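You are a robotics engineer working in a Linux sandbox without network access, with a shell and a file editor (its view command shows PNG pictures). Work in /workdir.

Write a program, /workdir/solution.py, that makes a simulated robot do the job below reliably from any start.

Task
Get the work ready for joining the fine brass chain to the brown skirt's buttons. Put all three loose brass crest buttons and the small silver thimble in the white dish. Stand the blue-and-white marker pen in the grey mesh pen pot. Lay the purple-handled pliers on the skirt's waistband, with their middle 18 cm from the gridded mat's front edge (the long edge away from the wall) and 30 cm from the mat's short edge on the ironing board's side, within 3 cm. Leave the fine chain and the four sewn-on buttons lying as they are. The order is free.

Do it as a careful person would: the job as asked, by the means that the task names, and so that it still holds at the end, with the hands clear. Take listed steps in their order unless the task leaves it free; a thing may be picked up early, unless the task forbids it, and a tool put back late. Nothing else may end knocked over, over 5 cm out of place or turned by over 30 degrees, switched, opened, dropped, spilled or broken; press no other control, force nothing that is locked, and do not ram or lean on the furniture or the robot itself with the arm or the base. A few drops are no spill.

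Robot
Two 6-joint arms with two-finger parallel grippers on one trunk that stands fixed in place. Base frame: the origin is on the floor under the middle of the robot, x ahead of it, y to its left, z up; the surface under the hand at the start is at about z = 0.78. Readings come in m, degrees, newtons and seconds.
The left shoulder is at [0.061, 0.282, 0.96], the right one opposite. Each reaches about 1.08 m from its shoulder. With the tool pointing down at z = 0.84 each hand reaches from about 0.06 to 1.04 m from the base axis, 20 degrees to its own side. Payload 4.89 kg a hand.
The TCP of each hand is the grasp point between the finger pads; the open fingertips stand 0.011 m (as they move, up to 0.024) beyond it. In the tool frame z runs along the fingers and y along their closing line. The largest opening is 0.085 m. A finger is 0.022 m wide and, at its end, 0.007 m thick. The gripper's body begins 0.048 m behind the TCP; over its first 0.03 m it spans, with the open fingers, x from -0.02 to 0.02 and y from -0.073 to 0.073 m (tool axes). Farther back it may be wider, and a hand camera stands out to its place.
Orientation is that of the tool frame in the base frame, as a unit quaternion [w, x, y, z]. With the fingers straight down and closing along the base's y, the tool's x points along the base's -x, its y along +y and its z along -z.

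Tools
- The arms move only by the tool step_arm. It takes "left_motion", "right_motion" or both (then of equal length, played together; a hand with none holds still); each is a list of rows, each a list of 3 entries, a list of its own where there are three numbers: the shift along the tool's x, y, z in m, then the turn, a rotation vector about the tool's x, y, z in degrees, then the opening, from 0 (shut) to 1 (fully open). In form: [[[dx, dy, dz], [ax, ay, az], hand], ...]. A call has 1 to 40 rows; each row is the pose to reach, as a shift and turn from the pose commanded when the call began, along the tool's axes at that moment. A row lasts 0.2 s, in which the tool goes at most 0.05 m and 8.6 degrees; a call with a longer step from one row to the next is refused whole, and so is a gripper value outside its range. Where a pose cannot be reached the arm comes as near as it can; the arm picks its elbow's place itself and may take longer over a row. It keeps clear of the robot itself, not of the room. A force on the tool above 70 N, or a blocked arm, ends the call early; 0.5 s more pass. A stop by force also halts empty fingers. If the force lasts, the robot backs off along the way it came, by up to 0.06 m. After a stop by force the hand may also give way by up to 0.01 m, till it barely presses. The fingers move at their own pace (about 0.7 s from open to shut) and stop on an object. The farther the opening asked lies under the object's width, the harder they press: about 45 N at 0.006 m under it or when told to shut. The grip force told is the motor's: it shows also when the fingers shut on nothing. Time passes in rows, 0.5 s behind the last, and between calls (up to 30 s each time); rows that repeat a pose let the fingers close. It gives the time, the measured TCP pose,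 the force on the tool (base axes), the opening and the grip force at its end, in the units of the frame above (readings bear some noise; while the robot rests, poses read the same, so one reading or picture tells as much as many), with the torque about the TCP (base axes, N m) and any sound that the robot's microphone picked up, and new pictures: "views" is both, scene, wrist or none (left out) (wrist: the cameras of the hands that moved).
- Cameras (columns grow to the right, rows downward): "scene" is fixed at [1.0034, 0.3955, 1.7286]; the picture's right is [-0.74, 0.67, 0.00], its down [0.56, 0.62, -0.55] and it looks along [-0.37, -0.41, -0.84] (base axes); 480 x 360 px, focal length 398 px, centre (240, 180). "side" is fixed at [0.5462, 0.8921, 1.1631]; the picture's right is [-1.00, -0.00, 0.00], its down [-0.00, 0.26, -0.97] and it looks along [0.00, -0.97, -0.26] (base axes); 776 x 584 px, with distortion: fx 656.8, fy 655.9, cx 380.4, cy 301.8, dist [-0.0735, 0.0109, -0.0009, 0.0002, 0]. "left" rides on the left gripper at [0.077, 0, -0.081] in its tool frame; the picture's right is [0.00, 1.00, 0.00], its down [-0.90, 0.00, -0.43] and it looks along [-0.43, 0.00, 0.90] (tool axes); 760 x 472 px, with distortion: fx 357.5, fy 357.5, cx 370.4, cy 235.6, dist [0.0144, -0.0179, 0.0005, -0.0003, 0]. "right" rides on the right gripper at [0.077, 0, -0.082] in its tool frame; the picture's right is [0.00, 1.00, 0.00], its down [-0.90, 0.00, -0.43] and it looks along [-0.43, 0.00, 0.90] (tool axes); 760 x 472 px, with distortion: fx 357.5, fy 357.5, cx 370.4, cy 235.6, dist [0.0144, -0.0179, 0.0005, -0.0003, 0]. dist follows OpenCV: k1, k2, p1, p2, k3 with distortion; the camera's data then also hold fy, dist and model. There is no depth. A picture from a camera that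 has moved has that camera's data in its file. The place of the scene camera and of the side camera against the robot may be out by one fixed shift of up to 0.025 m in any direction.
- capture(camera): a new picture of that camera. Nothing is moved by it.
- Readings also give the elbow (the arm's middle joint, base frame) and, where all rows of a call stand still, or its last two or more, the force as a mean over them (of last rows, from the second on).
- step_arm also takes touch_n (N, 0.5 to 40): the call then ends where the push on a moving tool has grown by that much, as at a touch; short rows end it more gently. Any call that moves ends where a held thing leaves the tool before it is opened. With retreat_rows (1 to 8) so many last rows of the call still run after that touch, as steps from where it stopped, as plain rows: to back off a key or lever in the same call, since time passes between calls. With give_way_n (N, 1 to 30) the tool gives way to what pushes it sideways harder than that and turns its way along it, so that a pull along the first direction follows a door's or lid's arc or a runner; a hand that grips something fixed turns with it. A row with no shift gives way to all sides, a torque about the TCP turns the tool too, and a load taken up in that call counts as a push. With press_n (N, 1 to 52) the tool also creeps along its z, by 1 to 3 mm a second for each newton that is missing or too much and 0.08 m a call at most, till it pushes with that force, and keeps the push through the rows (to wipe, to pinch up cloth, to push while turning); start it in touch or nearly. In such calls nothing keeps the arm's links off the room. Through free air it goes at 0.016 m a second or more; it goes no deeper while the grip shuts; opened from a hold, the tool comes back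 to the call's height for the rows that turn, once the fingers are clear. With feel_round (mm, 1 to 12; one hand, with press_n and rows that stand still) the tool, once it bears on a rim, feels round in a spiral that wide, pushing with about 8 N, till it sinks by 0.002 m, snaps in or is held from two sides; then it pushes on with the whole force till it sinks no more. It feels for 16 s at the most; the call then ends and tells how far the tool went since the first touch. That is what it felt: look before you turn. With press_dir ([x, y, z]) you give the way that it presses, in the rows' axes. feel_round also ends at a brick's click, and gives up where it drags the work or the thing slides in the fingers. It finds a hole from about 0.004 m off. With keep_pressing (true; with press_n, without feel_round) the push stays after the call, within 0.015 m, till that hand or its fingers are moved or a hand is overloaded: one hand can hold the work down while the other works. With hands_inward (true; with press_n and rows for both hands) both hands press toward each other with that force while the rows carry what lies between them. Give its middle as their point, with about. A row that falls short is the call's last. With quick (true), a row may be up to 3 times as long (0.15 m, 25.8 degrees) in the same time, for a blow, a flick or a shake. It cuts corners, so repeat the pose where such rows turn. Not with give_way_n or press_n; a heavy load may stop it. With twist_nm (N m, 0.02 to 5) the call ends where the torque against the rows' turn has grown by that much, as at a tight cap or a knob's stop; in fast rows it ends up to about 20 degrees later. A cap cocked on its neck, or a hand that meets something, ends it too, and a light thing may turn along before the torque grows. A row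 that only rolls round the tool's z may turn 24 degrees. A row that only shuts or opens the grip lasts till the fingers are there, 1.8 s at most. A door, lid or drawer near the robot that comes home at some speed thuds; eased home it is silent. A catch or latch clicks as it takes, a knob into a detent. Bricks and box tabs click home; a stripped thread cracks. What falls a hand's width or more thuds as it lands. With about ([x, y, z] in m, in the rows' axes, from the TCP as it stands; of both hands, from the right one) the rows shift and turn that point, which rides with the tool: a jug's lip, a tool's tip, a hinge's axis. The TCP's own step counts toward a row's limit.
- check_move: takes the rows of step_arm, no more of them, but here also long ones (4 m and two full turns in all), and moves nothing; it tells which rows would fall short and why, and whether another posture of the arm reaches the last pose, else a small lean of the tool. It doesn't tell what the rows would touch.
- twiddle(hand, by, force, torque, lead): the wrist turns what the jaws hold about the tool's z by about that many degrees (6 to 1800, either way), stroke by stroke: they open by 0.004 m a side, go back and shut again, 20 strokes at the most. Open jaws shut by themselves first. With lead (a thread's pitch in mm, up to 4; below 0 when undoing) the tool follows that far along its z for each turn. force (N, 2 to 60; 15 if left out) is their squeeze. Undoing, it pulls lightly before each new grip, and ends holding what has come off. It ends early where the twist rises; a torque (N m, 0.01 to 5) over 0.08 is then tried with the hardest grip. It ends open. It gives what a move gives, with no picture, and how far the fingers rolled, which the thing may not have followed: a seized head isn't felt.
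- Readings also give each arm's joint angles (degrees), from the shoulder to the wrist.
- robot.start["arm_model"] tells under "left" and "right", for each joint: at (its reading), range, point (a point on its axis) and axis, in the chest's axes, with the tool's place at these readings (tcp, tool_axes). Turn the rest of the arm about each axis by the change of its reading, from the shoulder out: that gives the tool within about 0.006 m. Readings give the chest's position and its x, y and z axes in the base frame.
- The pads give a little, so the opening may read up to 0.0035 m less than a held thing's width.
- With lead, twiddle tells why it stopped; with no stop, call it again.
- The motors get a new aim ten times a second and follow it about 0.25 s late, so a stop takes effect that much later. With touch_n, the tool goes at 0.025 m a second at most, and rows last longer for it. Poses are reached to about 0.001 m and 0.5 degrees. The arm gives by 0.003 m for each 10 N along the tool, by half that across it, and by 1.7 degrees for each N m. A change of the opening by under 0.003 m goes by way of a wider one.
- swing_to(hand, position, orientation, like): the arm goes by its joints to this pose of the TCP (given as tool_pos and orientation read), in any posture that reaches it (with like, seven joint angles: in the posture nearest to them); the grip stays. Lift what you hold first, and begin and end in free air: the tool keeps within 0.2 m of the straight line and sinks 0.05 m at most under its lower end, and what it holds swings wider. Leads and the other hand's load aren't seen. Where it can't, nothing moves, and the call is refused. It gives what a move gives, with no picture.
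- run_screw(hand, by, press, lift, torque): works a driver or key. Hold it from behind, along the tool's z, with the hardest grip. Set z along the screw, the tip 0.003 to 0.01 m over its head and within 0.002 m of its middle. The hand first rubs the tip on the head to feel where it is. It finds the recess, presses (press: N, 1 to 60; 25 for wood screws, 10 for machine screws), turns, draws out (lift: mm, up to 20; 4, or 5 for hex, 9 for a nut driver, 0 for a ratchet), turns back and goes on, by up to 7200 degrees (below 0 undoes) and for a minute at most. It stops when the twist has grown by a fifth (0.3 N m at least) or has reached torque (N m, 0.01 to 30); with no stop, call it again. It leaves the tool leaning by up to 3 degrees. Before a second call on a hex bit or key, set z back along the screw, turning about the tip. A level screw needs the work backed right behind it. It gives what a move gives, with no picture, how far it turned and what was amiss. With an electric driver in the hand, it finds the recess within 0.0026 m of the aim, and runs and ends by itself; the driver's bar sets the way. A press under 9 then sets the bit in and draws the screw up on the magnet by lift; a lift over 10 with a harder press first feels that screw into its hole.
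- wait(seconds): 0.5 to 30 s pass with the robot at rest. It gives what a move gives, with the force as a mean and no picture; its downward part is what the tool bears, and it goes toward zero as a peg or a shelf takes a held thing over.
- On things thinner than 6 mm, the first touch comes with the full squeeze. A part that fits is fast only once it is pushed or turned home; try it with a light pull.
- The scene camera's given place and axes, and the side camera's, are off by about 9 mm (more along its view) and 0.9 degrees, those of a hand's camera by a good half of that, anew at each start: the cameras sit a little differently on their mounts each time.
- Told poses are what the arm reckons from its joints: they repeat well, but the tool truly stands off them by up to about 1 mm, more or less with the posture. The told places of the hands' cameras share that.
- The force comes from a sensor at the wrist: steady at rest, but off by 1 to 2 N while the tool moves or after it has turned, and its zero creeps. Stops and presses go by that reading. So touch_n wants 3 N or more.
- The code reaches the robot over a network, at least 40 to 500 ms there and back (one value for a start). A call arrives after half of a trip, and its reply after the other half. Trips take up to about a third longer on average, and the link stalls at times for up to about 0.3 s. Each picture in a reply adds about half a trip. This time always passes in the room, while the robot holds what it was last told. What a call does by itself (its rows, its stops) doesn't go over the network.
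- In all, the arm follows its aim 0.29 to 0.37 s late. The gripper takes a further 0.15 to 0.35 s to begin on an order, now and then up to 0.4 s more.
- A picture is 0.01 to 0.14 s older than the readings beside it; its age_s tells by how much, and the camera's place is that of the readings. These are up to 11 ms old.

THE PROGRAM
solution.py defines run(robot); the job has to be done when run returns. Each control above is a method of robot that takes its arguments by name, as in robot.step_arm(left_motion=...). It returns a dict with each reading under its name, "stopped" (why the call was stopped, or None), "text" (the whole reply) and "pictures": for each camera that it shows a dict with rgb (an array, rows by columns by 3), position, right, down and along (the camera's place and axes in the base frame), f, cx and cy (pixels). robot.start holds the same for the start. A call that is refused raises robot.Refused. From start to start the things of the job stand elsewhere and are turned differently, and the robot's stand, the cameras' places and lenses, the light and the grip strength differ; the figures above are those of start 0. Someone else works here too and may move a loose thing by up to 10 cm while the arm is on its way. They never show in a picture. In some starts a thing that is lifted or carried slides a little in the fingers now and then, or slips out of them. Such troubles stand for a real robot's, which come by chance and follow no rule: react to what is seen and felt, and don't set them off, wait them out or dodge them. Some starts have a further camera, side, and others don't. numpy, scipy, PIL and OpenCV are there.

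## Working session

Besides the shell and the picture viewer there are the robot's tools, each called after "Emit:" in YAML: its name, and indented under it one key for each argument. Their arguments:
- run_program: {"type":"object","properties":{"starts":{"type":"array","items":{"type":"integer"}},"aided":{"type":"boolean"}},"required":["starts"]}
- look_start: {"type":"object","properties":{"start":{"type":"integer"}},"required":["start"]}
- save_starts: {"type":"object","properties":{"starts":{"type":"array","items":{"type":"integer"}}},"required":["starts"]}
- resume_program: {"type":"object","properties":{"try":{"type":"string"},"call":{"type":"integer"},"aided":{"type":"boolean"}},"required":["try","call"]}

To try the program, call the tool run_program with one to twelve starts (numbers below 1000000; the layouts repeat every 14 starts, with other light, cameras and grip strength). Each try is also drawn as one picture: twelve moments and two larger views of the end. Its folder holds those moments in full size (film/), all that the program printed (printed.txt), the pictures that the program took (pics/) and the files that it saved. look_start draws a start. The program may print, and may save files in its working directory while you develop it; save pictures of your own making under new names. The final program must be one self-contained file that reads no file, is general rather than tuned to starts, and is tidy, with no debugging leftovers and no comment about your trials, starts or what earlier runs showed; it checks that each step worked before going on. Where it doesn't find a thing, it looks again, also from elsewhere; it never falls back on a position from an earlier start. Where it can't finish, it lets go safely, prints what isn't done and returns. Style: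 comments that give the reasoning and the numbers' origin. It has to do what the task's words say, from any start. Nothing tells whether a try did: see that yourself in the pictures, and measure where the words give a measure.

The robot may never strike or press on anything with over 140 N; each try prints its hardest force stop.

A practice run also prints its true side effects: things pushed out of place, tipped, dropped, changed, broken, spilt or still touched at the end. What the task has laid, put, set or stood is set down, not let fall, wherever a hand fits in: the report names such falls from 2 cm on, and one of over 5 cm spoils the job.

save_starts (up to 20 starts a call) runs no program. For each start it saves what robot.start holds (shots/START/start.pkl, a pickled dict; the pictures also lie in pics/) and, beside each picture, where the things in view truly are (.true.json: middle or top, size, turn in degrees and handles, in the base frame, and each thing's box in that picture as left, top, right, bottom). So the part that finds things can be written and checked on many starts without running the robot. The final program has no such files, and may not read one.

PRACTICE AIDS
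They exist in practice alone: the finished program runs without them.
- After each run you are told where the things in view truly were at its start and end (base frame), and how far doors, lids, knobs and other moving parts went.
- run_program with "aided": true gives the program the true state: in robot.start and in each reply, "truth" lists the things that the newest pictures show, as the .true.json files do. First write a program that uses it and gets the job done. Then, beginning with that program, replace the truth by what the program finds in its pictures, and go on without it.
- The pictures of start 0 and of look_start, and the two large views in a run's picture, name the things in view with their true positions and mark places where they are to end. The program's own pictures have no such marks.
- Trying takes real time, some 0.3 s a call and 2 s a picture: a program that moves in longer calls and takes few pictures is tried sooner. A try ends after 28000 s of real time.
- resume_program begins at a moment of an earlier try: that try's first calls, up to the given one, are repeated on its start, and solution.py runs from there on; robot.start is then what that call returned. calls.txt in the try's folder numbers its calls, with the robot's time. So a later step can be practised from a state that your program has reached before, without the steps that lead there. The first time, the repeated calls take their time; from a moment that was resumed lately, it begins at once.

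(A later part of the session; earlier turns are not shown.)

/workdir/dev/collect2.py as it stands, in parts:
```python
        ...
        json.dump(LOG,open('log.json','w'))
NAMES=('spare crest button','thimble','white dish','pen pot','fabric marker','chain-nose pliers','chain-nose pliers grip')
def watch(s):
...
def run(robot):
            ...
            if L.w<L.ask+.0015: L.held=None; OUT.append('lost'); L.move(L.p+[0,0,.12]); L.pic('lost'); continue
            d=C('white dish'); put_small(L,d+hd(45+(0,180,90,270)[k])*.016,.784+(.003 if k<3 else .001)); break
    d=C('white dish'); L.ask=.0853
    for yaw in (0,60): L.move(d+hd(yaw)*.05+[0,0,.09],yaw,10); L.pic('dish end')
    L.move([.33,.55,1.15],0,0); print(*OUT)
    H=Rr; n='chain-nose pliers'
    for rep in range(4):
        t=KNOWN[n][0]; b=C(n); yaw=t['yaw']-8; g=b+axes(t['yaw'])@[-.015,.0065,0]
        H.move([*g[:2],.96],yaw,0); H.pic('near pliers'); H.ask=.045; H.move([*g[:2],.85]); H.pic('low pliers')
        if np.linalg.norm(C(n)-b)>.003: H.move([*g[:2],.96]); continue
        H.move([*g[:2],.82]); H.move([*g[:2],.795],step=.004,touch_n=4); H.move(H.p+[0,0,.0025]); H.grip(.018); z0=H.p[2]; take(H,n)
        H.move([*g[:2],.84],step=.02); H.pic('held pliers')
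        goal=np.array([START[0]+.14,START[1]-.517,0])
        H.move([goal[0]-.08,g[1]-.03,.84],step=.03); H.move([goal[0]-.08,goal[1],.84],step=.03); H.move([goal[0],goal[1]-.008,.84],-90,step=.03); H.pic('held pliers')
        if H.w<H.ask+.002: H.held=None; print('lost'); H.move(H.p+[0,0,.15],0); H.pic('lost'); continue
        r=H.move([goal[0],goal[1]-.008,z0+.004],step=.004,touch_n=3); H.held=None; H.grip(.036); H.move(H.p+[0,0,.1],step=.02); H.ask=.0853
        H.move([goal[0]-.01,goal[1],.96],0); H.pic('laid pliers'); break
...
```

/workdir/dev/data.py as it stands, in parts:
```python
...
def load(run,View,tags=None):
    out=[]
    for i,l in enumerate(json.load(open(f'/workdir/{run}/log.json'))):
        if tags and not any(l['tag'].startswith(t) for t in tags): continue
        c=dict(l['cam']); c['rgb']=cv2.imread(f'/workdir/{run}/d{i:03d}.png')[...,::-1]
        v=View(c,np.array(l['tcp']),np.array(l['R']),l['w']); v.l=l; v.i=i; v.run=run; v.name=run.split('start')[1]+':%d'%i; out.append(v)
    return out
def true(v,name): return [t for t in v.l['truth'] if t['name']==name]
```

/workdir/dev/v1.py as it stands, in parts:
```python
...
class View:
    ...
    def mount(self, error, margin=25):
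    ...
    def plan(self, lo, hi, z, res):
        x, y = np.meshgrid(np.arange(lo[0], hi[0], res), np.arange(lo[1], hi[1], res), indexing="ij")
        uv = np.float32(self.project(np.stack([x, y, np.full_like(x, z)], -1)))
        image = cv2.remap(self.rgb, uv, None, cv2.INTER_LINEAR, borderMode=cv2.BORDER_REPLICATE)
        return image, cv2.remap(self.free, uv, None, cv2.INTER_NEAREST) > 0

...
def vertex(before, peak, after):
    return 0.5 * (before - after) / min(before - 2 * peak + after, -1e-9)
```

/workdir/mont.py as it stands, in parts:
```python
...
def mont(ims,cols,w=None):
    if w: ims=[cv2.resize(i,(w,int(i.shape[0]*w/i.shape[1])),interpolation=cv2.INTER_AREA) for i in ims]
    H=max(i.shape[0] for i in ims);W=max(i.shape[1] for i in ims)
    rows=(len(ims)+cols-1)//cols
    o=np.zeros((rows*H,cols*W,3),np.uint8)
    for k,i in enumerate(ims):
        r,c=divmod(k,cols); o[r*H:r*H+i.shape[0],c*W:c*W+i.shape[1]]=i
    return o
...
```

```bash
cd /workdir; cat > dev/v2.py <<'EOF'
from v1 import *

def tones(image):
    r, g, b = np.moveaxis(np.log(np.float32(image) + 8), -1, 0)
    return np.stack([r - b, g - (r + b) / 2, (r + g + b) / 3], -1)

def heading(deg):
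    return np.stack([np.cos(np.radians(deg)), np.sin(np.radians(deg))], -1)

def ramp(x, zero, one):
    return np.clip((x - zero) / (one - zero), 0, 1)

def edges(image, blur):
    """Edge direction as a doubled angle, of length near 1 for any clear edge."""
    t = cv2.GaussianBlur(tones(image), (0, 0), blur) * np.float32([1.0, 2.0, 1.0])
    gx, gy = np.gradient(t, axis=(0, 1))
    power = (gx * gx + gy * gy).sum(-1) + (EPS / blur) ** 2
    return (gx * gx - gy * gy).sum(-1) / power, (2 * gx * gy).sum(-1) / power
EPS = 0.03

def outline(view, rings, lo, hi, res, blur=1.0):
    """rings: (z, radius, part)"""
    pad = int(max(r for _, r, _ in rings) / res) + 3
    x, y = np.meshgrid(np.arange(lo[0], hi[0], res), np.arange(lo[1], hi[1], res), indexing="ij")
    away = np.float32(np.stack([x - view.pos[0], y - view.pos[1]], -1))
    away /= np.linalg.norm(away, axis=-1, keepdims=True) + 1e-6
    total, weight, full = 0, 0, 0
    fields = {}
    for z, radius, part in rings:
        if z not in fields:
            image, seen = view.plan(lo - pad * res, hi + pad * res, z, res)
            fields[z] = np.float32(np.dstack([*edges(image, blur), np.ones_like(seen)]) * seen[..., None])
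        for angle in np.arange(0, 360, 15.0):
            n = heading(angle)
            shift = np.array([[1, 0, -pad - radius * n[1] / res], [0, 1, -pad - radius * n[0] / res]])
            f = cv2.warpAffine(fields[z], shift, x.shape[::-1])
            facing = away @ np.float32(n)
            use = {"all": 1.0, "near": facing < 0.3, "side": abs(facing) < 0.27}[part]
            total = total + use * (f[..., :2] @ np.float32(heading(2 * angle)))
            weight = weight + use * f[..., 2]
            full = full + use * 1.0
    return total / full, weight / full

def peaks(score, lo, res, apart, count):
    score = score.copy(); out = []
    for _ in range(count):
        i, j = np.unravel_index(score.argmax(), score.shape)
        fine = (vertex(*score[i - 1:i + 2, j]), vertex(*score[i, j - 1:j + 2])) if 0 < i < len(score) - 1 and 0 < j < score.shape[1] - 1 else (0, 0)
        out.append((lo + (np.array([i, j]) + np.clip(fine, -.5, .5)) * res, float(score[i, j])))
        cv2.circle(score, (int(j), int(i)), int(apart / res), -1, -1)
    return out
EOF
cat > dev/t_ring.py <<'EOF'
import sys,time; sys.path[:0]=['dev','.']
import v2; from v2 import *; from data import *
CAL=pickle.load(open('dev/cal.pkl','rb'))
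np.set_printoptions(precision=2,suppress=True,linewidth=170)
B='spare crest button'
# radial profile of alignment around the true centres
def prof(name,tag,z,radii,res):
    P=[]
    for r in RUNS[2:]:
        for v in load(r,View,[tag])[:3]:
            v.mount(CAL[r,v.l['side']],13); T=true(v,name)
            if not T: continue
            c=min([t['centre'] for t in T],key=lambda c:np.linalg.norm(np.array(c[:2])-v.tcp[:2])); base=.782 if c[0]>.74 or (name==B and c[2]>.784) else .78
            c=np.array(c[:2]); row=[]
            for rad in radii:
                s,w=outline(v,[(base+z,rad/1000,'all')],c-3*res,c+3.5*res,res); row.append((s/np.maximum(w,.3)).max())
            P.append(row)
    print(name,tag,z,'\n',np.array(radii,float),'\n',np.mean(P,0),'\n',np.min(P,0))
prof(B,'near spare',.0025,np.arange(2,12.1,.5),.0005)
prof('thimble','near thim',.022,np.arange(3,9.1,.5),.0005)
prof('thimble','near thim',.020,np.arange(3,9.1,.5),.0005)
prof('thimble','near thim',.001,np.arange(6,11.1,.5),.0005)
prof('white dish','dish end',.0195,np.arange(44,53,1),.001)
prof('pen pot','near pot',.097,np.arange(32,43,1),.001)
prof('pen pot','near pot',.004,np.arange(28,43,1),.001)
EOF
python dev/t_ring.py
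```

```text
spare crest button near spare 0.0025 
 [ 2.   2.5  3.   3.5  4.   4.5  5.   5.5  6.   6.5  7.   7.5  8.   8.5  9.   9.5 10.  10.5 11.  11.5 12. ] 
 [0.46 0.45 0.49 0.48 0.52 0.47 0.51 0.51 0.55 0.49 0.51 0.57 0.6  0.62 0.68 0.79 0.85 0.86 0.83 0.76 0.66] 
 [0.26 0.23 0.18 0.22 0.13 0.18 0.21 0.2  0.19 0.28 0.31 0.39 0.4  0.42 0.44 0.49 0.58 0.62 0.64 0.57 0.53]
thimble near thim 0.022 
 [3.  3.5 4.  4.5 5.  5.5 6.  6.5 7.  7.5 8.  8.5 9. ] 
 [0.42 0.48 0.6  0.69 0.67 0.54 0.48 0.44 0.38 0.32 0.27 0.22 0.18] 
 [ 0.27  0.28  0.34  0.4   0.38  0.33  0.34  0.31  0.24  0.1   0.01 -0.03 -0.05]
thimble near thim 0.02 
 [3.  3.5 4.  4.5 5.  5.5 6.  6.5 7.  7.5 8.  8.5 9. ] 
 [0.4  0.45 0.55 0.63 0.63 0.53 0.49 0.46 0.41 0.36 0.31 0.27 0.24] 
 [ 0.26  0.21  0.14  0.11  0.22  0.28  0.35  0.36  0.3   0.22  0.07 -0.02 -0.02]
thimble near thim 0.001 
 [ 6.   6.5  7.   7.5  8.   8.5  9.   9.5 10.  10.5 11. ] 
 [0.3  0.35 0.42 0.46 0.47 0.45 0.47 0.47 0.43 0.37 0.35] 
 [0.19 0.21 0.28 0.3  0.29 0.35 0.33 0.24 0.16 0.08 0.04]
white dish dish end 0.0195 
 [44. 45. 46. 47. 48. 49. 50. 51. 52.] 
 [0.3  0.37 0.45 0.61 0.84 0.93 0.96 0.89 0.67] 
 [0.22 0.31 0.39 0.47 0.75 0.89 0.94 0.72 0.56]
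pen pot near pot 0.097 
 [32. 33. 34. 35. 36. 37. 38. 39. 40. 41. 42.] 
 [0.62 0.63 0.62 0.62 0.73 0.85 0.9  0.92 0.95 0.94 0.87] 
 [0.46 0.49 0.52 0.53 0.6  0.64 0.84 0.9  0.94 0.93 0.8 ]
pen pot near pot 0.004 
 [28. 29. 30. 31. 32. 33. 34. 35. 36. 37. 38. 39. 40. 41. 42.] 
 [0.27 0.31 0.36 0.41 0.44 0.47 0.53 0.55 0.57 0.6  0.64 0.72 0.77 0.81 0.8 ] 
 [0.12 0.14 0.19 0.22 0.27 0.31 0.38 0.46 0.52 0.57 0.6  0.63 0.67 0.77 0.72]
```

```bash
cd /workdir; cat > dev/t_det.py <<'EOF'
import sys,time; sys.path[:0]=['dev','.']
import v2; from v2 import *; from data import *
CAL=pickle.load(open('dev/cal.pkl','rb'))
np.set_printoptions(precision=1,suppress=True,linewidth=170)
B='spare crest button'
SH={B:([(.0035,.0103,'all'),(.0035,.0085,'all'),(.0035,.006,'all'),(.0035,.004,'all')],.001,.7),
 'thimble':([(.022,.0047,'all'),(.001,.0088,'near'),(.006,.008,'side'),(.011,.0074,'side'),(.016,.0066,'side')],.001,.8),
 'white dish':([(.0195,.0497,'all')],.002,.8),
 'pen pot':([(.097,.040,'all'),(.097,.037,'all'),(.003,.0405,'near'),(.03,.04,'side'),(.065,.04,'side')],.002,.8)}
for r in RUNS:
    V=load(r,View,['survey'])
    for v in V: v.mount(CAL[r,v.l['side']],13)
    o=[]; t0=time.time()
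    for n,(rings,res,blur) in SH.items():
        T={tuple(t['centre'][:2]) for v in V for t in true(v,n)}; T=np.array(list(T))
        lo,hi=(np.array([.41,-.1]),np.array([.95,.65])) if n in(B,'thimble') else (np.array([.40,-.65]),np.array([.85,.65]))
        S=W=0
        for v in (V[:5] if n in (B,'thimble') else V):
            s,w=outline(v,[(z+.78,a,b) for z,a,b in rings],lo,hi,res,blur); S=S+s; W=W+w
        P=peaks(S/(W+.5),lo,res,.015,8)
        hit=[(s,np.linalg.norm(T-p,axis=1).min()) for p,s in P if np.linalg.norm(T-p,axis=1).min()<.008]; miss=[(s,p) for p,s in P if np.linalg.norm(T-p,axis=1).min()>=.008]
        o.append(' '.join('%.2f(%.1f)'%(s,e*1000) for s,e in hit)+' F%.2f@%.2f,%.2f'%(miss[0][0],*miss[0][1]))
    print('%-3s'%r.split('start')[1],' | '.join(o),round(time.time()-t0))
EOF
python dev/t_det.py
```

```text
1   0.47(0.4) 0.46(0.4) 0.41(0.0) F0.32@0.74,-0.10 | 0.49(1.0) F0.29@0.73,-0.09 | 0.83(1.1) F0.66@0.79,-0.64 | 0.60(0.8) F0.35@0.76,-0.59 12
6   0.47(1.2) 0.44(1.0) 0.43(1.0) F0.30@0.91,-0.06 | 0.41(1.4) F0.31@0.56,0.06 | 0.82(1.9) F0.71@0.79,-0.64 | 0.63(2.0) F0.35@0.76,-0.59 10
2   0.46(1.0) 0.43(0.9) 0.41(1.5) F0.38@0.88,0.30 | 0.40(0.5) F0.29@0.94,0.30 | 0.80(0.8) F0.35@0.62,-0.41 | 0.60(2.2) F0.46@0.76,-0.63 10
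3   0.45(1.5) 0.43(1.4) 0.41(2.1) F0.35@0.74,0.10 | 0.50(0.6) F0.28@0.77,0.26 | 0.82(0.9) F0.71@0.79,-0.64 | 0.63(0.7) F0.30@0.76,-0.59 10
4   0.47(1.2) 0.46(1.2) 0.44(3.6) F0.40@0.93,0.30 | 0.49(0.2) F0.36@0.94,0.30 | 0.83(0.8) F0.36@0.64,0.29 | 0.65(2.5) F0.40@0.76,-0.63 11
5   0.49(0.3) 0.49(0.5) 0.40(1.1) F0.35@0.93,0.30 | 0.48(0.7) F0.29@0.76,0.21 | 0.82(1.5) F0.34@0.52,0.07 | 0.68(0.4) F0.36@0.76,-0.62 11
7   0.42(2.3) 0.40(2.3) 0.37(3.3) F0.33@0.94,0.30 | 0.44(1.5) F0.29@0.87,0.40 | 0.81(0.8) F0.33@0.54,0.40 | 0.65(0.8) F0.40@0.72,-0.62 11
8   0.52(0.3) 0.50(0.4) 0.46(0.6) F0.36@0.93,0.35 | 0.48(2.0) F0.30@0.73,-0.09 | 0.83(1.9) F0.67@0.79,-0.64 | 0.68(0.5) F0.35@0.76,-0.59 11
9   0.45(1.7) 0.43(1.4) 0.38(4.0) F0.38@0.93,0.30 | 0.50(1.2) F0.28@0.76,0.21 | 0.84(1.5) F0.34@0.52,0.32 | 0.66(0.7) F0.47@0.76,-0.63 10
10  0.48(0.1) 0.47(0.2) 0.46(0.4) F0.36@0.69,-0.10 | 0.40(1.6) F0.33@0.86,0.40 | 0.84(1.8) F0.34@0.44,-0.19 | 0.67(1.7) F0.44@0.72,-0.63 10
11  0.47(1.4) 0.45(1.5) 0.40(2.0) F0.40@0.91,0.25 | 0.37(0.4) F0.36@0.94,0.25 | 0.83(2.1) F0.37@0.57,0.05 | 0.49(1.3) F0.30@0.65,0.63 10
12  0.52(0.1) 0.49(0.3) 0.48(0.1) F0.37@0.88,0.25 | 0.48(0.3) F0.29@0.68,-0.06 | 0.86(2.0) F0.35@0.58,-0.52 | 0.49(2.6) F0.30@0.65,0.62 10
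13  0.46(0.4) 0.46(1.2) 0.41(0.3) F0.36@0.93,0.35 | 0.52(0.8) F0.27@0.76,0.26 | 0.86(1.2) F0.66@0.79,-0.64 | 0.67(1.0) F0.35@0.76,-0.59 11
14  0.43(2.9) 0.41(2.8) 0.40(5.7) F0.37@0.74,-0.03 | 0.55(0.8) F0.34@0.53,0.04 | 0.85(0.4) F0.34@0.65,-0.26 | 0.67(1.3) F0.45@0.76,-0.63 12
```

```bash
cd /workdir; cat > dev/t_err.py <<'EOF'
import sys,time; sys.path[:0]=['dev','.']
import v2; from v2 import *; from data import *
CAL=pickle.load(open('dev/cal.pkl','rb'))
B='spare crest button'
for r in RUNS[2:]:
    V=[v for v in load(r,View) if v.l['side']=='left']
    for v in V: v.mount(CAL[r,'left'],13)
    T=sorted({tuple(t['centre'][:2]) for v in V[:5] for t in true(v,B)}); o=[]
    for v in V[2:5]+[v for v in V if v.l['tag'][:8] in('near spa','low spar')][:2]:
        e=[]
        for c in (T if v.i==4 else [T[0]]):
            c=np.array(c); s,w=outline(v,[(.7845,.0103,'all')],c-.008,c+.008,.0004,1.2); (p,sc),=peaks(s,c-.008,.0004,.01,1)
            e.append('%4.1f,%4.1f'%tuple((p-c)*1000) if sc>.45 else '   --    ')
        o.append(' '.join(e))
    print('%-3s'%r.split('start')[1],'%.4f'%CAL[r,'left'][6],' | '.join(o),'yaw %d lean %d'%(v.l['yaw'],v.l['lean']))
EOF
python dev/t_err.py
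```

```text
2   0.7802  0.2,-0.5 | -0.7, 1.1 | -0.6, 0.3 -0.8,-0.4 -0.3,-0.7 |  0.3, 0.8 | -0.2, 0.8 yaw -33 lean -10
3   0.7819  0.7,-0.4 |  0.8,-1.1 |  0.5,-0.9  0.6,-0.5  0.8,-0.7 |  0.7,-0.7 |  1.0,-1.0 yaw 3 lean -10
4   0.7812  0.5,-0.3 | -0.3,-0.1 |  0.7,-0.4  0.7,-0.5  0.6,-0.4 |  0.6, 0.1 |  0.8,-0.1 yaw 24 lean 10
5   0.7808 -0.2, 0.4 | -0.3, 0.4 | -0.1, 0.8 -0.2, 0.4 -0.6, 0.1 |  0.2, 1.1 | -0.0, 1.2 yaw -23 lean -10
7   0.7816  1.9,-0.2 |  1.8,-0.9 |  2.0,-0.3  1.9,-0.4  2.4,-0.4 |    --     |    --     yaw -44 lean 10
8   0.7790 -0.2,-1.1 | -0.3, 0.9 | -0.1,-0.0 -0.0,-0.4  0.0,-0.7 |    --     |    --     yaw -53 lean 10
9   0.7812  0.6, 1.1 |  1.0, 1.0 |  0.9, 0.9  0.7, 1.2  0.7, 1.1 |  0.9, 0.4 |  0.4, 0.1 yaw -29 lean -10
10  0.7788 -0.2,-0.4 | -0.7, 2.1 |  0.0, 0.7 -0.2,-0.1 -0.8,-0.1 | -1.9, 1.6 |    --     yaw -19 lean 10
11  0.7822  0.9, 0.8 |  0.8,-0.8 |  1.0, 0.4  1.0, 0.4  1.1, 0.4 |    --     |    --     yaw -50 lean 10
12  0.7797 -0.1,-0.0 | -0.9, 1.6 | -0.2, 0.7 -0.1, 0.1 -0.2, 0.0 |    --     |    --     yaw -53 lean 10
13  0.7810 -0.1,-0.5 | -0.1,-0.1 | -0.1,-0.2 -0.2,-0.4 -0.2,-0.4 | -0.3,-0.0 |    --     yaw -56 lean -10
14  0.7828  1.8,-0.8 |  1.3,-2.3 |  1.5,-1.1  1.8,-1.2  2.3,-1.9 |  1.1,-1.3 |    --     yaw -21 lean 10
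```

```bash
cd /workdir; cat > dev/t_pl.py <<'EOF'
import sys,time; sys.path[:0]=['dev','.']
from v2 import *; from data import *; from mont import mont
CAL=pickle.load(open('dev/cal.pkl','rb'))
acc=[];ims=[]
def hd(a): return np.array([np.cos(np.radians(a)),np.sin(np.radians(a))])
for r in RUNS[2:]:
    v=load(r,View,['low pliers'])[0]; v.mount(CAL[r,'right'],13); pv=np.array(true(v,'chain-nose pliers grip')[0]['pivot'][:2])
    im,ok=v.plan(pv-.1,pv+.1-1e-6,.785,.00025); acc.append(cv2.warpAffine(im,cv2.getRotationMatrix2D((400,400),8.5,1),(800,800)))
im=np.uint8(np.mean(acc,0))[...,::-1].copy()
for k in range(0,800,40):
    im[k,::4]=(0,255,255); im[::4,k]=(0,255,255); cv2.putText(im,str((k-400)//4),(240,k),0,.4,(0,255,255)); cv2.putText(im,str((k-400)//4),(k,12),0,.4,(0,255,255))
ims=[im[:600,220:580]]
V=load(RUNS[3],View); 
for v in V: v.mount(CAL[RUNS[3],v.l['side']],13)
sm=[]
for v in (V[1],V[11],[v for v in V if v.l['tag']=='dish'][0],[v for v in V if v.l['tag']=='low pliers'][0]):
    im=v.rgb[...,::-1].copy(); cv2.drawContours(im,cv2.findContours(255-v.free,0,1)[0],-1,(0,0,255),2); sm.append(im)
m=mont(sm,2,480); o=np.zeros((600,360+960,3),np.uint8); o[:,:360]=ims[0]; o[:m.shape[0],360:]=m
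cv2.imwrite('v/a.png',o)
EOF
python dev/t_pl.py && echo ok
```

```text
ok
```

View /workdir/v/a.png

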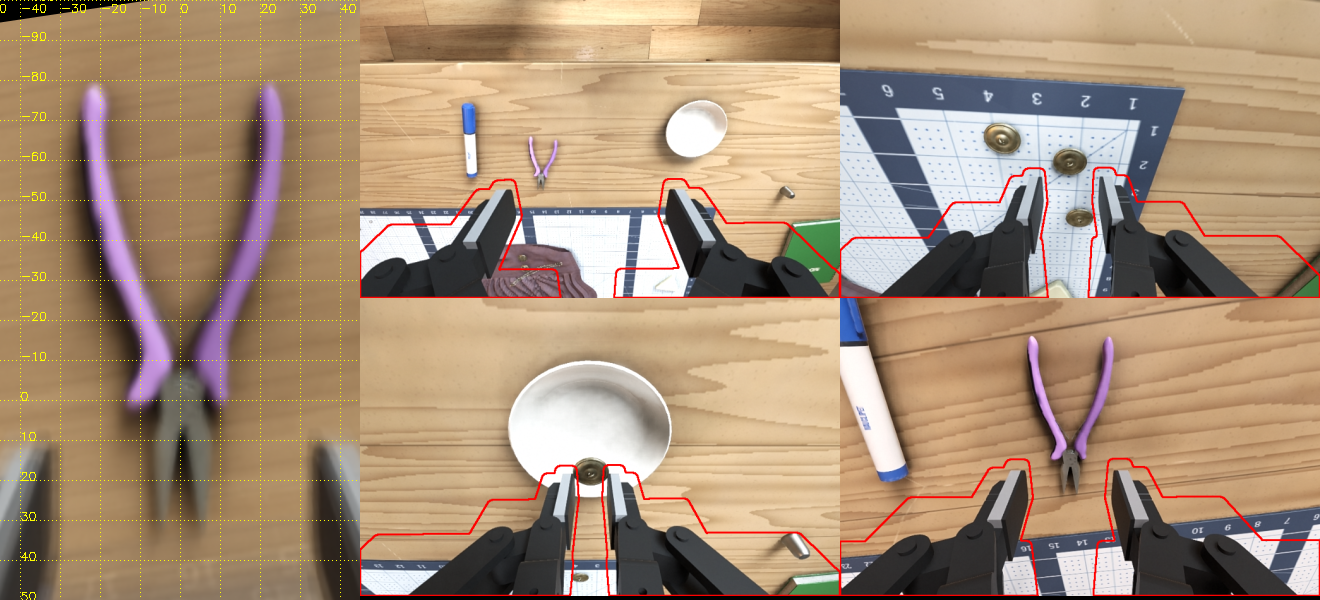

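```bash
cd /workdir; cat > dev/v3.py <<'EOF'
from v2 import *

def mosaic(views, lo, hi, z, res):
    total = weight = 0
    for v in views:
        image, seen = v.plan(lo, hi, z, res)
        x, y = np.meshgrid(np.arange(lo[0], hi[0], res), np.arange(lo[1], hi[1], res), indexing="ij")
        far = (x - v.pos[0]) ** 2 + (y - v.pos[1]) ** 2 + (z - v.pos[2]) ** 2
        w = np.float32(seen * ((v.pos[2] - z) / far ** 1.5) ** 2)[..., None]
        total, weight = total + w * (tones(image) - v.wood), weight + w
    return total / np.maximum(weight, 1e-9), weight[..., 0] > 0

def strip(x0, x1, *ys):
    return np.array([(x, y) for x in np.arange(x0, x1 + 0.1, 2.0) for y in ys]) / 1000

_hx = np.arange(-76, 1, 2.0)
_hy = np.interp(_hx, [-77, -65, -50, -40, -30, -20, -10, 0], [21.5, 22.7, 21, 18.5, 14.5, 9.5, 6.5, 11])
def handles(*offs, upto=1):
    return np.array([(x, s * (y + d)) for x, y in zip(_hx, _hy) for s in (1, -1) for d in offs if x < upto]) / 1000

def colours(t):
    warm, green, light = np.moveaxis(t, -1, 0)
    return {"blue": ramp(warm, -0.75, -1.25),
            "white": ramp(warm, -0.15, -0.35) * ramp(warm, -0.95, -0.7) * ramp(green, -0.25, -0.15),
            "purple": ramp(green, -0.20, -0.33) * ramp(warm, -0.25, -0.40),
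            "grey": ramp(warm, -0.05, -0.30)}

SHAPES = {
    "marker": (0.009, [("blue", strip(22, 66, -7, -3, 3, 7), 0.5), ("blue", np.r_[strip(22, 66, -15, 15), strip(72, 78, -6, 0, 6), strip(8, 16, -4, 4)], -0.7),
                       ("white", strip(-56, 14, -6, -2, 2, 6), 0.35), ("white", strip(-56, 14, -13, 13), -0.15), ("blue", strip(-66, -62, -4, 0, 4), 0.15), ("blue", strip(-56, 6, -4, 4), -0.3)]),
    "pliers": (0.005, [("purple", handles(-1, 1), 1.0), ("purple", np.r_[handles(8), handles(-8, upto=-22)], -1.0)]),
}

def match(views, name, lo, hi, res, yaws):
    z, parts = SHAPES[name]
    pad = int(0.085 / res)
    t, seen = mosaic(views, lo - pad * res, hi + pad * res, 0.78 + z, res)
    maps = {k: np.float32(m * seen) for k, m in colours(t).items()}
    best = (None, None, -1)
    for yaw in yaws:
        turn = np.array([heading(yaw), heading(yaw + 90)])
        kernels = {}
        for colour, points, weight in parts:
            cell = np.int32(np.round(points @ turn / res)) + pad
            np.add.at(kernels.setdefault(colour, np.zeros((2 * pad + 1,) * 2, np.float32)), tuple(cell.T), weight / len(points))
        score = sum(cv2.matchTemplate(maps[c], k, cv2.TM_CCORR) for c, k in kernels.items())
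        (xy, s), = peaks(score, lo, res, res, 1)
        if s > best[2]:
            best = xy, yaw, s
    return best

def find_shape(views, name, lo, hi):
    xy, yaw, s = match(views, name, lo, hi, 0.002, np.arange(0, 360, 6.0))
    return match(views, name, xy - 0.008, xy + 0.008, 0.001, yaw + np.arange(-6, 6.1, 1.0))

def wood_tone(views):
    t = np.concatenate([tones(im[ok]) for im, ok in (v.plan((0.45, -0.6), (0.70, 0.6), 0.78, 0.005) for v in views)])
    return np.median(t, 0)

def find_mat(views):
    lo, hi, res = np.array([0.55, -0.85]), np.array([1.15, 0.45]), 0.002
    t, seen = mosaic(views, lo, hi, 0.782, res)
    wood = np.float32(ramp(t[..., 0], -0.35, -0.15) * seen)
    navy = np.float32(ramp(t[..., 0], -0.35, -0.55) * ramp(t[..., 2], -0.1, -0.4) * seen)
    x, y = np.meshgrid(np.arange(lo[0], hi[0], res), np.arange(lo[1], hi[1], res), indexing="ij")
    def edge(deg, axis):
        step = np.roll(wood, 2, axis) * np.roll(navy, -2, axis)
        at = (x * heading(deg)[0] + y * heading(deg)[1] + 2) / res
        votes = np.convolve(np.bincount(np.int32(np.round(at)).ravel(), step.ravel()), np.ones(3) / 3, "same")
        return votes.max() * res, votes.argmax() * res - 2, deg
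    front = max(edge(d, 0) for d in np.arange(-20, 20.1, 0.25))
    return front, edge(front[2] + 90, 1)
EOF
cat > dev/t_sh.py <<'EOF'
import sys,time; sys.path[:0]=['dev','.']
from v3 import *; from data import *
CAL=pickle.load(open('dev/cal.pkl','rb'))
for r in RUNS:
    V=load(r,View); t0=time.time()
    for v in V: v.mount(CAL[r,v.l['side']],13)
    W={'left':wood_tone(V[:5]),'right':wood_tone(V[5:10])}
    for v in V: v.wood=W[v.l['side']]
    o=[]
    def ev(vs,name,lo,hi):
        if name=='marker': t=[t for v in vs for t in true(v,'fabric marker')][0]; c,y=np.array(t['centre'][:2]),t['yaw']
        else: c=np.array([t for v in vs for t in true(v,'chain-nose pliers grip')][0]['pivot'][:2]); y=[t for v in vs for t in true(v,'chain-nose pliers')][0]['yaw']-8.5
        if lo is None: lo,hi=c-.13,c+.13
        xy,yaw,s=find_shape(vs,name,lo,hi); e=(xy-c)@np.array([heading(y),heading(y+90)]).T*1000
        o.append('%.2f(%.0f,%.0f,%.0f)'%(s,*e,(yaw-y+180)%360-180))
    for n in ('marker','pliers'):
        ev(V[5:10],n,np.array([.42,-.6]),np.array([.85,.3]))
        for tag in (('near marker','pre marker') if n=='marker' else ('near pliers','low pliers','laid pliers')):
            vs=[v for v in V if v.l['tag']==tag][-1:]
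            if vs: ev(vs,n,None,None)
        o.append('|')
    f,s=find_mat(V[5:10]); b0=np.array(min(t['centre'] for v in V[:5] for t in true(v,'spare crest button')))-[.765,.21,0]
    print('%-3s'%r.split('start')[1],*o,'mat %.2f %.0f %.2f; %.2f %.0f'%(f[0],(f[1]-.725-b0[0])*1000,f[2],s[0],(s[1]+.607-b0[1])*1000),round(time.time()-t0))
EOF
python dev/t_sh.py
```

```text
1   0.92(1,2,-1) 0.97(-0,2,-1) 0.91(-4,2,0) | 0.96(-2,2,2) 1.00(-0,-1,-0) 0.96(-0,2,-2) | mat 0.88 5 0.00; 0.41 -1 1
6   0.95(-0,-0,-2) 0.98(-1,1,-1) 0.97(-2,2,-1) | 0.96(-2,-1,-2) 0.98(-1,1,-0) 0.84(0,1,-0) | mat 0.82 5 0.00; 0.41 1 1
2   0.90(-1,-1,1) 0.93(-4,-1,1) 0.93(-4,-0,1) | 0.84(1,0,-2) 0.96(1,-0,-0) 0.99(0,-0,-0) 0.90(-2,4,0) | mat 0.89 7 0.00; 0.30 1 1
3   0.85(-0,-0,0) | 0.85(-0,-1,-2) 0.92(2,0,-0) 0.99(1,-0,-0) | mat 0.82 5 0.00; 0.38 1 1
4   0.95(2,1,0) 0.98(2,1,0) 0.97(1,1,0) | 0.98(1,-1,-0) 0.99(1,-1,-0) 0.99(1,-0,0) 0.96(0,3,-0) | mat 0.88 5 0.00; 0.41 -1 1
5   0.77(0,4,-1) 0.85(-1,3,-1) 0.84(-4,2,0) | 0.72(-3,-3,-2) 0.99(-2,-2,-2) 0.98(-1,-1,-0) 0.86(-1,2,0) | mat 0.80 3 0.25; 0.37 -3 1
7   0.95(-1,-0,1) 0.98(-2,1,0) 0.97(-4,1,1) | 0.82(-2,-2,-2) 0.91(1,-1,-2) 0.92(1,-0,-2) 0.94(-2,3,2) | mat 0.85 5 0.00; 0.42 1 1
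8   0.90(-1,-2,1) 0.91(-2,-1,1) 0.88(1,-2,0) | 0.97(-0,1,0) 0.99(-0,1,0) 0.99(-1,1,0) 0.94(-2,2,0) | mat 0.89 5 0.00; 0.41 1 1
9   0.94(-2,3,-1) 0.95(-1,2,0) 0.91(-3,3,-1) | 0.89(-1,-1,-0) 0.98(0,-1,0) 0.99(1,-0,0) 0.88(3,1,-0) | mat 0.76 5 0.00; 0.15 -1 1
10  0.92(0,-1,1) 0.90(-1,-0,1) 0.89(-3,-1,1) | 0.91(-2,-2,-2) 0.93(-0,-0,-0) 0.98(-1,-1,-0) 0.93(-0,2,2) | mat 0.86 3 0.00; 0.30 -1 1
11  0.97(1,1,0) 0.98(-1,1,1) 0.95(-2,1,0) | 0.92(-1,1,0) 0.98(-0,1,0) 0.99(-1,1,-0) 0.95(-3,3,0) | mat 0.83 3 0.25; 0.27 -3 1
12  0.90(-1,4,-1) 0.93(-0,4,-1) 0.81(-3,4,-1) | 0.95(-2,-1,-2) 1.00(-1,-0,-0) 1.00(-1,0,-0) 0.98(-0,-1,-2) | mat 0.85 3 0.00; 0.30 3 1
13  0.90(-1,2,-2) | 0.85(-1,-1,-2) 0.97(0,-1,-0) 0.99(1,-0,-0) | mat 0.82 5 0.00; 0.40 1 1
14  0.87(-3,1,-1) 0.93(-1,1,1) 0.89(-2,0,1) | 0.88(0,-1,-0) 1.00(1,-2,-2) 1.00(2,-2,-2) 0.95(-1,4,0) | mat 0.88 7 0.00; 0.36 -1 1
```

```bash
cd /workdir; cat > dev/t_cand.py <<'EOF'
import sys,time; sys.path[:0]=['dev','.']
from v3 import *; from data import *
CAL=pickle.load(open('dev/cal.pkl','rb'))
B='spare crest button'
SH={B:([(.0035,.0103,'all'),(.0035,.0103,'all'),(.0035,.0085,'all'),(.0035,.006,'all'),(.0035,.004,'all')],.001,.7),
 'thimble':([(.022,.0047,'all'),(.001,.0088,'near'),(.006,.008,'side'),(.011,.0074,'side'),(.016,.0066,'side')],.001,.8)}
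R=[]
for r in RUNS[2:]:
    V=load(r,View)
    for v in V: v.mount(CAL[r,v.l['side']],13)
    W={'left':wood_tone(V[:5]),'right':wood_tone(V[5:10])}
    for v in V: v.wood=W[v.l['side']]
    sets=[('survey',V[:5],np.array([.41,-.2]),np.array([.97,.65]))]+[(v.l['tag'],[v],v.tcp[:2]-.16,v.tcp[:2]+.16) for v in V[10:] if v.l['side']=='left' and v.l['tag']!='dish']
    for tag,vs,lo,hi in sets:
        tab=CAL[r,'left'][6]; TT={(t['name'],tuple(t['centre'])) for v in vs for t in v.l['truth']}
        for n,(rings,res,blur) in SH.items():
            S=Wt=0
            for v in vs:
                s,w=outline(v,[(z+tab+(.003 if tag=='dish end' else 0),a,b) for z,a,b in rings],lo,hi,res,blur); S=S+s; Wt=Wt+w
            for p,s in peaks(S/np.maximum(Wt,1),lo,res,.015,8):
                d,name,c=min((np.linalg.norm(np.array(c[:2])-p),m,c) for m,c in TT)
                t,seen=mosaic(vs,p-.0205,p+.0205,tab+(.003 if n==B else .011),.001); rr=np.hypot(*(np.indices(seen.shape)-20.5))
                if not (seen&(rr<5)).any(): continue
                R.append(dict(run=r,tag=tag,i=vs[0].i,kind=n,s=s,p=p,name=name if d<.006 else '-',err=p-c[:2],z=c[2],ins=t[seen&(rr<(8 if n==B else 5))].mean(0),out=np.median(t[seen&(rr>14)&(rr<20)],0),w=Wt[tuple(np.clip(np.int32((p-lo)/res),0,np.array(Wt.shape)-1))],
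                  dish=min([np.linalg.norm(np.array(c[:2])-p) for m,c in TT if m=='white dish']+[1])))
pickle.dump(R,open('dev/cand.pkl','wb'))
EOF
time python dev/t_cand.py; cat > dev/t_cand2.py <<'EOF'
import pickle,numpy as np,cv2
R=pickle.load(open('dev/cand.pkl','rb')); B='spare crest button'
out=[]
for kind in (B,'thimble'):
    row=[]
    for ax in ((lambda c:c['ins'][0],-1.1,.3,'warm'),(lambda c:c['ins'][1],-.25,.25,'green'),(lambda c:c['ins'][2],-1.2,.6,'light')):
        im=np.full((400,520,3),255,np.uint8); f,a,b,nm=ax
        for g in np.arange(-1.2,.61,.1 if b-a>1 else .05):
            x=int((g-a)/(b-a)*520); cv2.line(im,(x,0),(x,400),(220,)*3); cv2.putText(im,('%.2f'%g).replace('0.','.'),(x-10,395),0,.3,(0,0,0))
        for g in np.arange(.2,.9,.1): y=int(400-(g-.15)*530); cv2.line(im,(0,y),(520,y),(220,)*3); cv2.putText(im,'%.1f'%g,(0,y),0,.35,(0,0,0))
        for c in R:
            if c['kind']!=kind: continue
            col=((255,120,0) if c['dish']<.05 else (0,160,0)) if c['name']==kind else (0,0,255) if c['name']=='-' else (200,0,200)
            if c['name']!=kind and c['dish']<.06: col=(0,190,255)
            cv2.circle(im,(int((f(c)-a)/(b-a)*520),int(400-(c['s']-.15)*530)),3 if c['tag']=='survey' else 1,col,1 if c['tag']=='survey' else 2)
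        cv2.putText(im,kind+' '+nm,(40,14),0,.5,(0,0,0)); row.append(im)
    out.append(np.hstack(row))
cv2.imwrite('v/a.png',np.vstack(out))
EOF
python dev/t_cand2.py
```

```text
real	1m55.588s
user	2m26.556s
sys	0m14.095s
```

View /workdir/v/a.png

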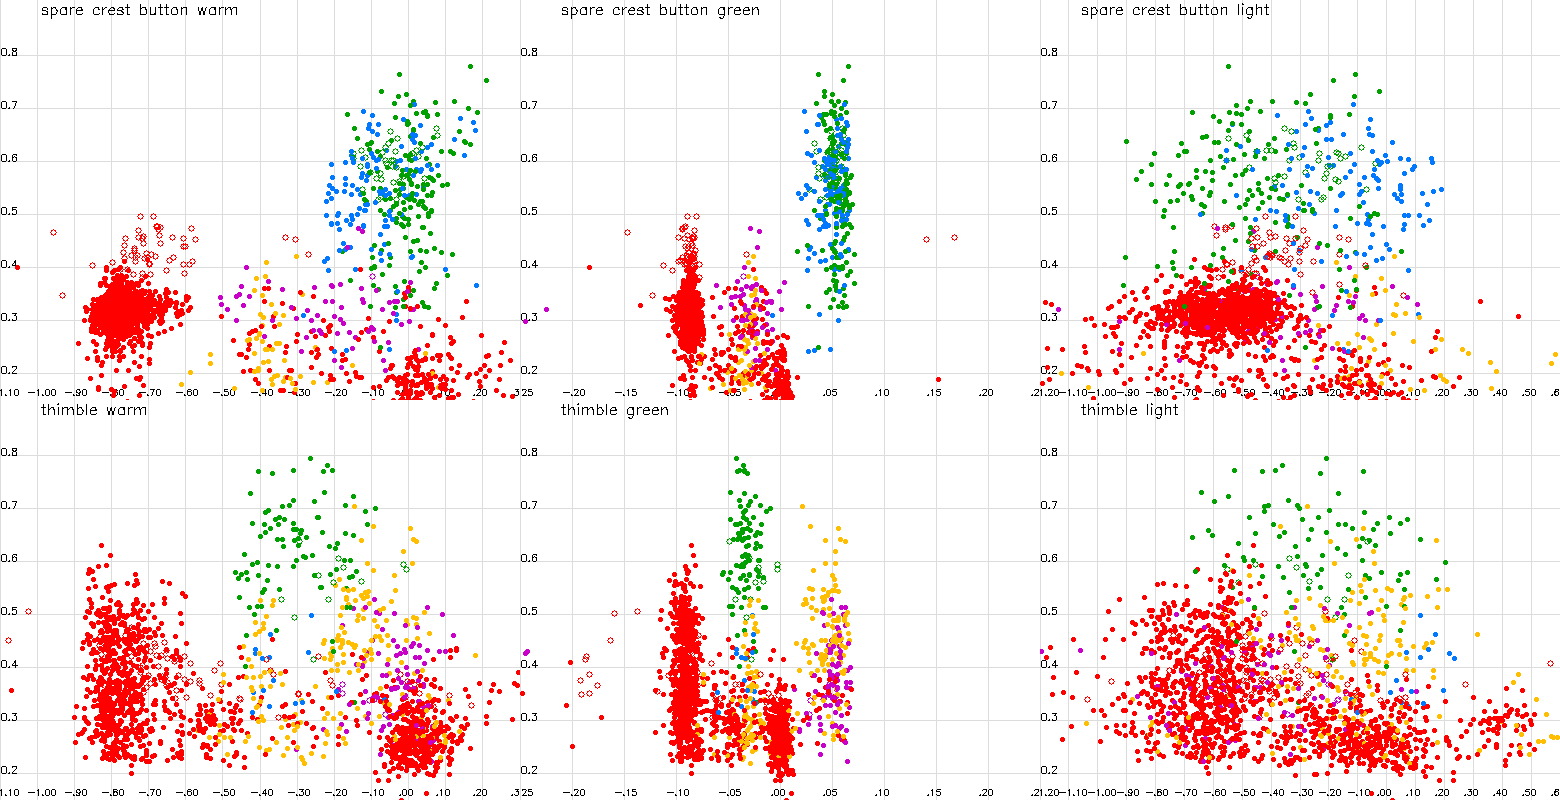

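Create /workdir/dev/core.py:
```python
"""Get the skirt's work table ready: buttons and thimble into the dish, pliers onto the
waistband, marker into the pen pot.

Everything is found with the two hand cameras. Each thing is looked at again from close by
just before it is gripped, its hold is checked by the fingers' opening, and the result is
checked in a new picture. A thing that was moved or has slipped is searched for and taken anew.
The left hand works on the left half of the table (buttons, thimble), the right hand on the
right half (pliers, marker). Lengths are in metres and angles in degrees; "height" is above
the table. The sizes of the things are measured from top views of them.
"""
import itertools
from collections import namedtuple

import cv2
import numpy as np
from scipy.optimize import least_squares
from scipy.spatial.transform import Rotation

TABLE = 0.78            # from the robot's description; every grip feels for the exact surface
MAT_THICK = 0.002
MAX_OPEN = 0.085
FROM_FRONT, FROM_SIDE = 0.18, 0.30      # the pliers' place on the mat, from the task
BUTTONS = 3

Pose = namedtuple("Pose", "pos yaw lean")
Spot = namedtuple("Spot", "xy yaw score")


# ---------------------------------------------------------------- geometry

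def heading(angle):
    return np.array([np.cos(np.radians(angle)), np.sin(np.radians(angle))])


def wrap(angle):
    return (angle + 180) % 360 - 180


def ramp(x, zero, one):
    return np.clip((x - zero) / (one - zero), 0, 1)


def vertex(before, peak, after):
    """Where a parabola through three samples peaks, in samples from the middle one."""
    return np.clip(0.5 * (before - after) / min(before - 2 * peak + after, -1e-9), -0.5, 0.5)


def tool_axes(yaw, lean):
    """Fingers down, the camera looking along yaw; a lean above 0 tips the fingers toward it."""
    return (Rotation.from_euler("z", yaw, degrees=True).as_matrix() @ np.diag([-1.0, 1.0, -1.0])
            @ Rotation.from_euler("y", lean, degrees=True).as_matrix())


def pose_at(xy, height, yaw, lean=0, point=(0, 0, 0)):
    """The pose that brings a point of the tool frame to xy at that height."""
    return Pose(np.array([*xy, TABLE + height]) - tool_axes(yaw, lean) @ point, yaw, lean)


def raised(pose, rise):
    return pose._replace(pos=pose.pos + [0, 0, rise])


def blend(a, b, share):
    return Pose(*(x + share * (y - x) for x, y in zip(a, b)))


def window(xy, half):
    return np.asarray(xy) - half, np.asarray(xy) + half


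def grid(lo, hi, res):
    count = np.int32(np.round((hi - lo) / res))
    return np.meshgrid(lo[0] + res * np.arange(count[0]), lo[1] + res * np.arange(count[1]),
                       indexing="ij")


def tip_reach(opening):
    """The fingertips swing outward as they close: 0.011 beyond the TCP open, 0.024 shut."""
    return np.interp(opening, [0.025, 0.038, 0.051, 0.068, 0.085],
                     [0.024, 0.0226, 0.0205, 0.0166, 0.011])


def finger_boxes(opening):
    """Boxes (two corners, tool frame) round each finger's tip, shank, knuckle and links."""
    tip, gap = tip_reach(opening), opening / 2
    finger = [((-0.011, gap, tip - 0.008), (0.011, gap + 0.0075, tip)),
              ((-0.011, gap, tip - 0.040), (0.011, gap + 0.014, tip - 0.008)),
              ((-0.019, gap, tip - 0.058), (0.019, gap + 0.030, tip - 0.040)),
              ((-0.019, 0.010, -0.095), (0.019, 0.073, tip - 0.058))]
    return [np.array(box) * [1, side, 1] for box in finger for side in (1, -1)]


def hand_points(opening):
    """Points at most 8 mm apart that fill the fingers, the gripper's body and the camera."""
    boxes = finger_boxes(opening) + [((-0.052, -0.038, -0.13), (0.04, 0.038, -0.08)),
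                                     ((0.04, -0.02, -0.12), (0.10, 0.02, -0.08))]
    return np.array([p for box in boxes for p in itertools.product(
        *(np.linspace(a, b, int(abs(b - a) / 0.008) + 2) for a, b in zip(*box)))])


def clearance(pose, points, posts):
    """The least gap between tool points and upright cylinders (x, y, radius, height)."""
    world = pose.pos + points @ tool_axes(pose.yaw, pose.lean).T
    gap = 1.0
    for x, y, radius, height in posts:
        beside = np.hypot(world[:, 0] - x, world[:, 1] - y) - radius
        gap = min(gap, np.maximum(beside, world[:, 2] - TABLE - height).min())
    return gap


# ---------------------------------------------------------------- pictures

def tones(image):
    """Log colour as (warm, green, light): the first two hardly change with shade or exposure."""
    r, g, b = np.moveaxis(np.log(np.float32(image) + 8), -1, 0)
    return np.stack([r - b, g - (r + b) / 2, (r + g + b) / 3], -1)


class View:
    """One picture of a hand camera, with the pose and opening of the hand that took it."""

    def __init__(self, picture, tcp, tool, opening):
        self.rgb = np.ascontiguousarray(picture["rgb"])
        self.told_pos = np.array(picture["position"], float)
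        self.told_axes = np.array([picture[k] for k in ("right", "down", "along")], float).T
        self.focal = np.array([picture["f"], picture.get("fy", picture["f"])])
        self.centre = np.array([picture["cx"], picture["cy"]])
        self.dist = picture.get("dist", np.zeros(5))
        self.fingers = [tcp + np.array(list(itertools.product(*box.T))).clip(-0.07) @ tool.T
                        for box in finger_boxes(opening)]
        self.wood = np.zeros(3, np.float32)
        self.correct(np.zeros(6), margin=40)

    def camera(self, mount):
        """The camera's place and axes, given its mount's error (shift and turn, its own axes)."""
        return (self.told_pos + self.told_axes @ mount[:3],
                self.told_axes @ Rotation.from_rotvec(mount[3:]).as_matrix())

    def correct(self, mount, margin=13):
        """Apply a mount error, and blank the fingers with a border that many pixels wide."""
        self.pos, self.axes = self.camera(mount)
        self.free = np.ones(self.rgb.shape[:2], np.uint8)
        for corners in self.fingers:
            hull = cv2.convexHull(np.int32(self.project(corners)))
            cv2.fillConvexPoly(self.free, hull, 0)
            cv2.polylines(self.free, [hull], True, 0, margin)

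    def project(self, points):
        local = (points - self.pos) @ self.axes
        depth = np.maximum(local[..., 2], 1e-3)
        x, y = local[..., 0] / depth, local[..., 1] / depth
        k1, k2, p1, p2, k3 = self.dist
        r = np.minimum(x * x + y * y, 2.0)      # the lens formula holds only inside the picture
        gain = 1 + r * (k1 + r * (k2 + r * k3))
        bent = [x * gain + 2 * p1 * x * y + p2 * (r + 2 * x * x),
                y * gain + 2 * p2 * x * y + p1 * (r + 2 * y * y)]
        return np.stack(bent, -1) * self.focal + self.centre

    def plan(self, lo, hi, height, res):
        """The picture redrawn as a top view of a level plane, and where that plane is seen."""
        x, y = grid(lo, hi, res)
        pixels = np.float32(self.project(np.stack([x, y, np.full_like(x, TABLE + height)], -1)))
        image = cv2.remap(self.rgb, pixels, None, cv2.INTER_LINEAR, None, cv2.BORDER_REPLICATE)
        return image, cv2.remap(self.free, pixels, None, cv2.INTER_NEAREST) > 0


def same_points(a, b, lo, hi, reach):
    """Patches of grain and print found in both views, at most reach mm apart.

    Gives their rays in each camera's axes, and their heights (mat or bare wood, by colour).
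    """
    res, half = 0.001, 16
    wide = half + reach
    (image, seen), (other, seen_too) = a.plan(lo, hi, 0, res), b.plan(lo, hi, 0, res)
    grain, grain_too = (cv2.GaussianBlur(light, (0, 0), 0.8) - cv2.GaussianBlur(light, (0, 0), 5)
                        for light in (tones(image)[..., 2], tones(other)[..., 2]))
    shared = cv2.erode(np.uint8(seen & seen_too), np.ones((2 * wide + 1,) * 2), borderValue=0)
    corners = cv2.goodFeaturesToTrack(grain, 120, 0.002, 14, mask=shared, blockSize=15)
    found = []
    for col, row in np.int32([] if corners is None else corners[:, 0]):
        patch = np.s_[row - half:row + half + 1, col - half:col + half + 1]
        around = np.s_[row - wide:row + wide + 1, col - wide:col + wide + 1]
        fit = cv2.matchTemplate(grain_too[around], grain[patch], cv2.TM_CCOEFF_NORMED)
        i, j = np.unravel_index(fit.argmax(), fit.shape)
        if fit[i, j] > 0.7 and 0 < i < 2 * reach and 0 < j < 2 * reach:
            red, _, blue = image[patch].mean((0, 1))
            found.append([row, col, row + i - reach + vertex(*fit[i - 1:i + 2, j]),
                          col + j - reach + vertex(*fit[i, j - 1:j + 2]),
                          MAT_THICK * (blue > 0.8 * red)])
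    found = np.reshape(found, (-1, 5))
    rays = [(np.c_[lo + cells * res, np.full(len(found), TABLE)] - view.pos) @ view.axes
            for view, cells in ((a, found[:, :2]), (b, found[:, 2:4]))]
    return *rays, found[:, 4]


def calibrate(views, lo, hi):
    """The mount error that makes one camera's views of the table agree with each other.

    The camera sits some 5 mm and 0.5 degrees off its told place, too much for a button. The
    first pass allows for all of that; the second is narrow enough to rule out the next grid line.
    """
    mount, expected = np.zeros(6), np.repeat([0.005, 0.01], 3)

    def landing(view, rays, heights, error):
        pos, axes = view.camera(error)
        rays = rays @ axes.T
        return pos[:2] + rays[:, :2] * ((TABLE + heights - pos[2]) / rays[:, 2])[:, None]

    def gaps(error, pairs):
        apart = [landing(a, rays, heights, error) - landing(b, others, heights, error)
                 for a, b, rays, others, heights in pairs]
        return np.r_[np.concatenate(apart).ravel(), 0.0003 * error / expected]

    for reach in (18, 4):
        pairs = [(a, b, *same_points(a, b, lo, hi, reach))
                 for a, b in itertools.combinations(views, 2)]
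        for scale in (0.003, 0.001, 0.0004):    # ever harder on matches that aren't on the table
            mount = least_squares(gaps, mount, args=(pairs,), loss="cauchy", f_scale=scale,
                                  x_scale=0.01).x
        for view in views:
            view.correct(mount)
    return mount


def wood_tone(views):
    """Bare wood fills most of the table's front strip; all colours are judged against it."""
    plans = [view.plan(np.array([0.45, -0.6]), np.array([0.70, 0.6]), 0, 0.005) for view in views]
    return np.median(np.concatenate([tones(image[seen]) for image, seen in plans]), 0)


def mosaic(views, lo, hi, height, res):
    """Tones against the wood's in one top view; near and steep views count most."""
    x, y = grid(lo, hi, res)
    total = weight = 0
    for view in views:
        image, seen = view.plan(lo, hi, height, res)
        above = view.pos[2] - TABLE - height
        far = (x - view.pos[0]) ** 2 + (y - view.pos[1]) ** 2 + above ** 2
        share = np.float32(seen * above ** 2 / far ** 3)[..., None]
        total, weight = total + share * (tones(image) - view.wood), weight + share
    return total / np.maximum(weight, 1e-9), weight[..., 0] > 0


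# ---------------------------------------------------------------- finding round things

# rings: (height, radius, the part of it that shows as an edge), which make up the outline.
# bands: (height, inner radius, outer radius, range of warm, range of green), colours that must
# hold. Against the wood, neutral white or grey is about -0.45 warm and -0.04 green, the mat's
# navy -0.8 and -0.09, brass 0 and +0.05, the skirt -0.25 and -0.19.
Round = namedtuple("Round", "res least rings bands")
ROUND = {
    # Its back shows rings within rings. The second band keeps out the buttons sewn to the skirt.
    "button": Round(0.001, 0.28,
                    [(0.0035, r, "all") for r in (0.0105, 0.010, 0.0085, 0.006, 0.004)],
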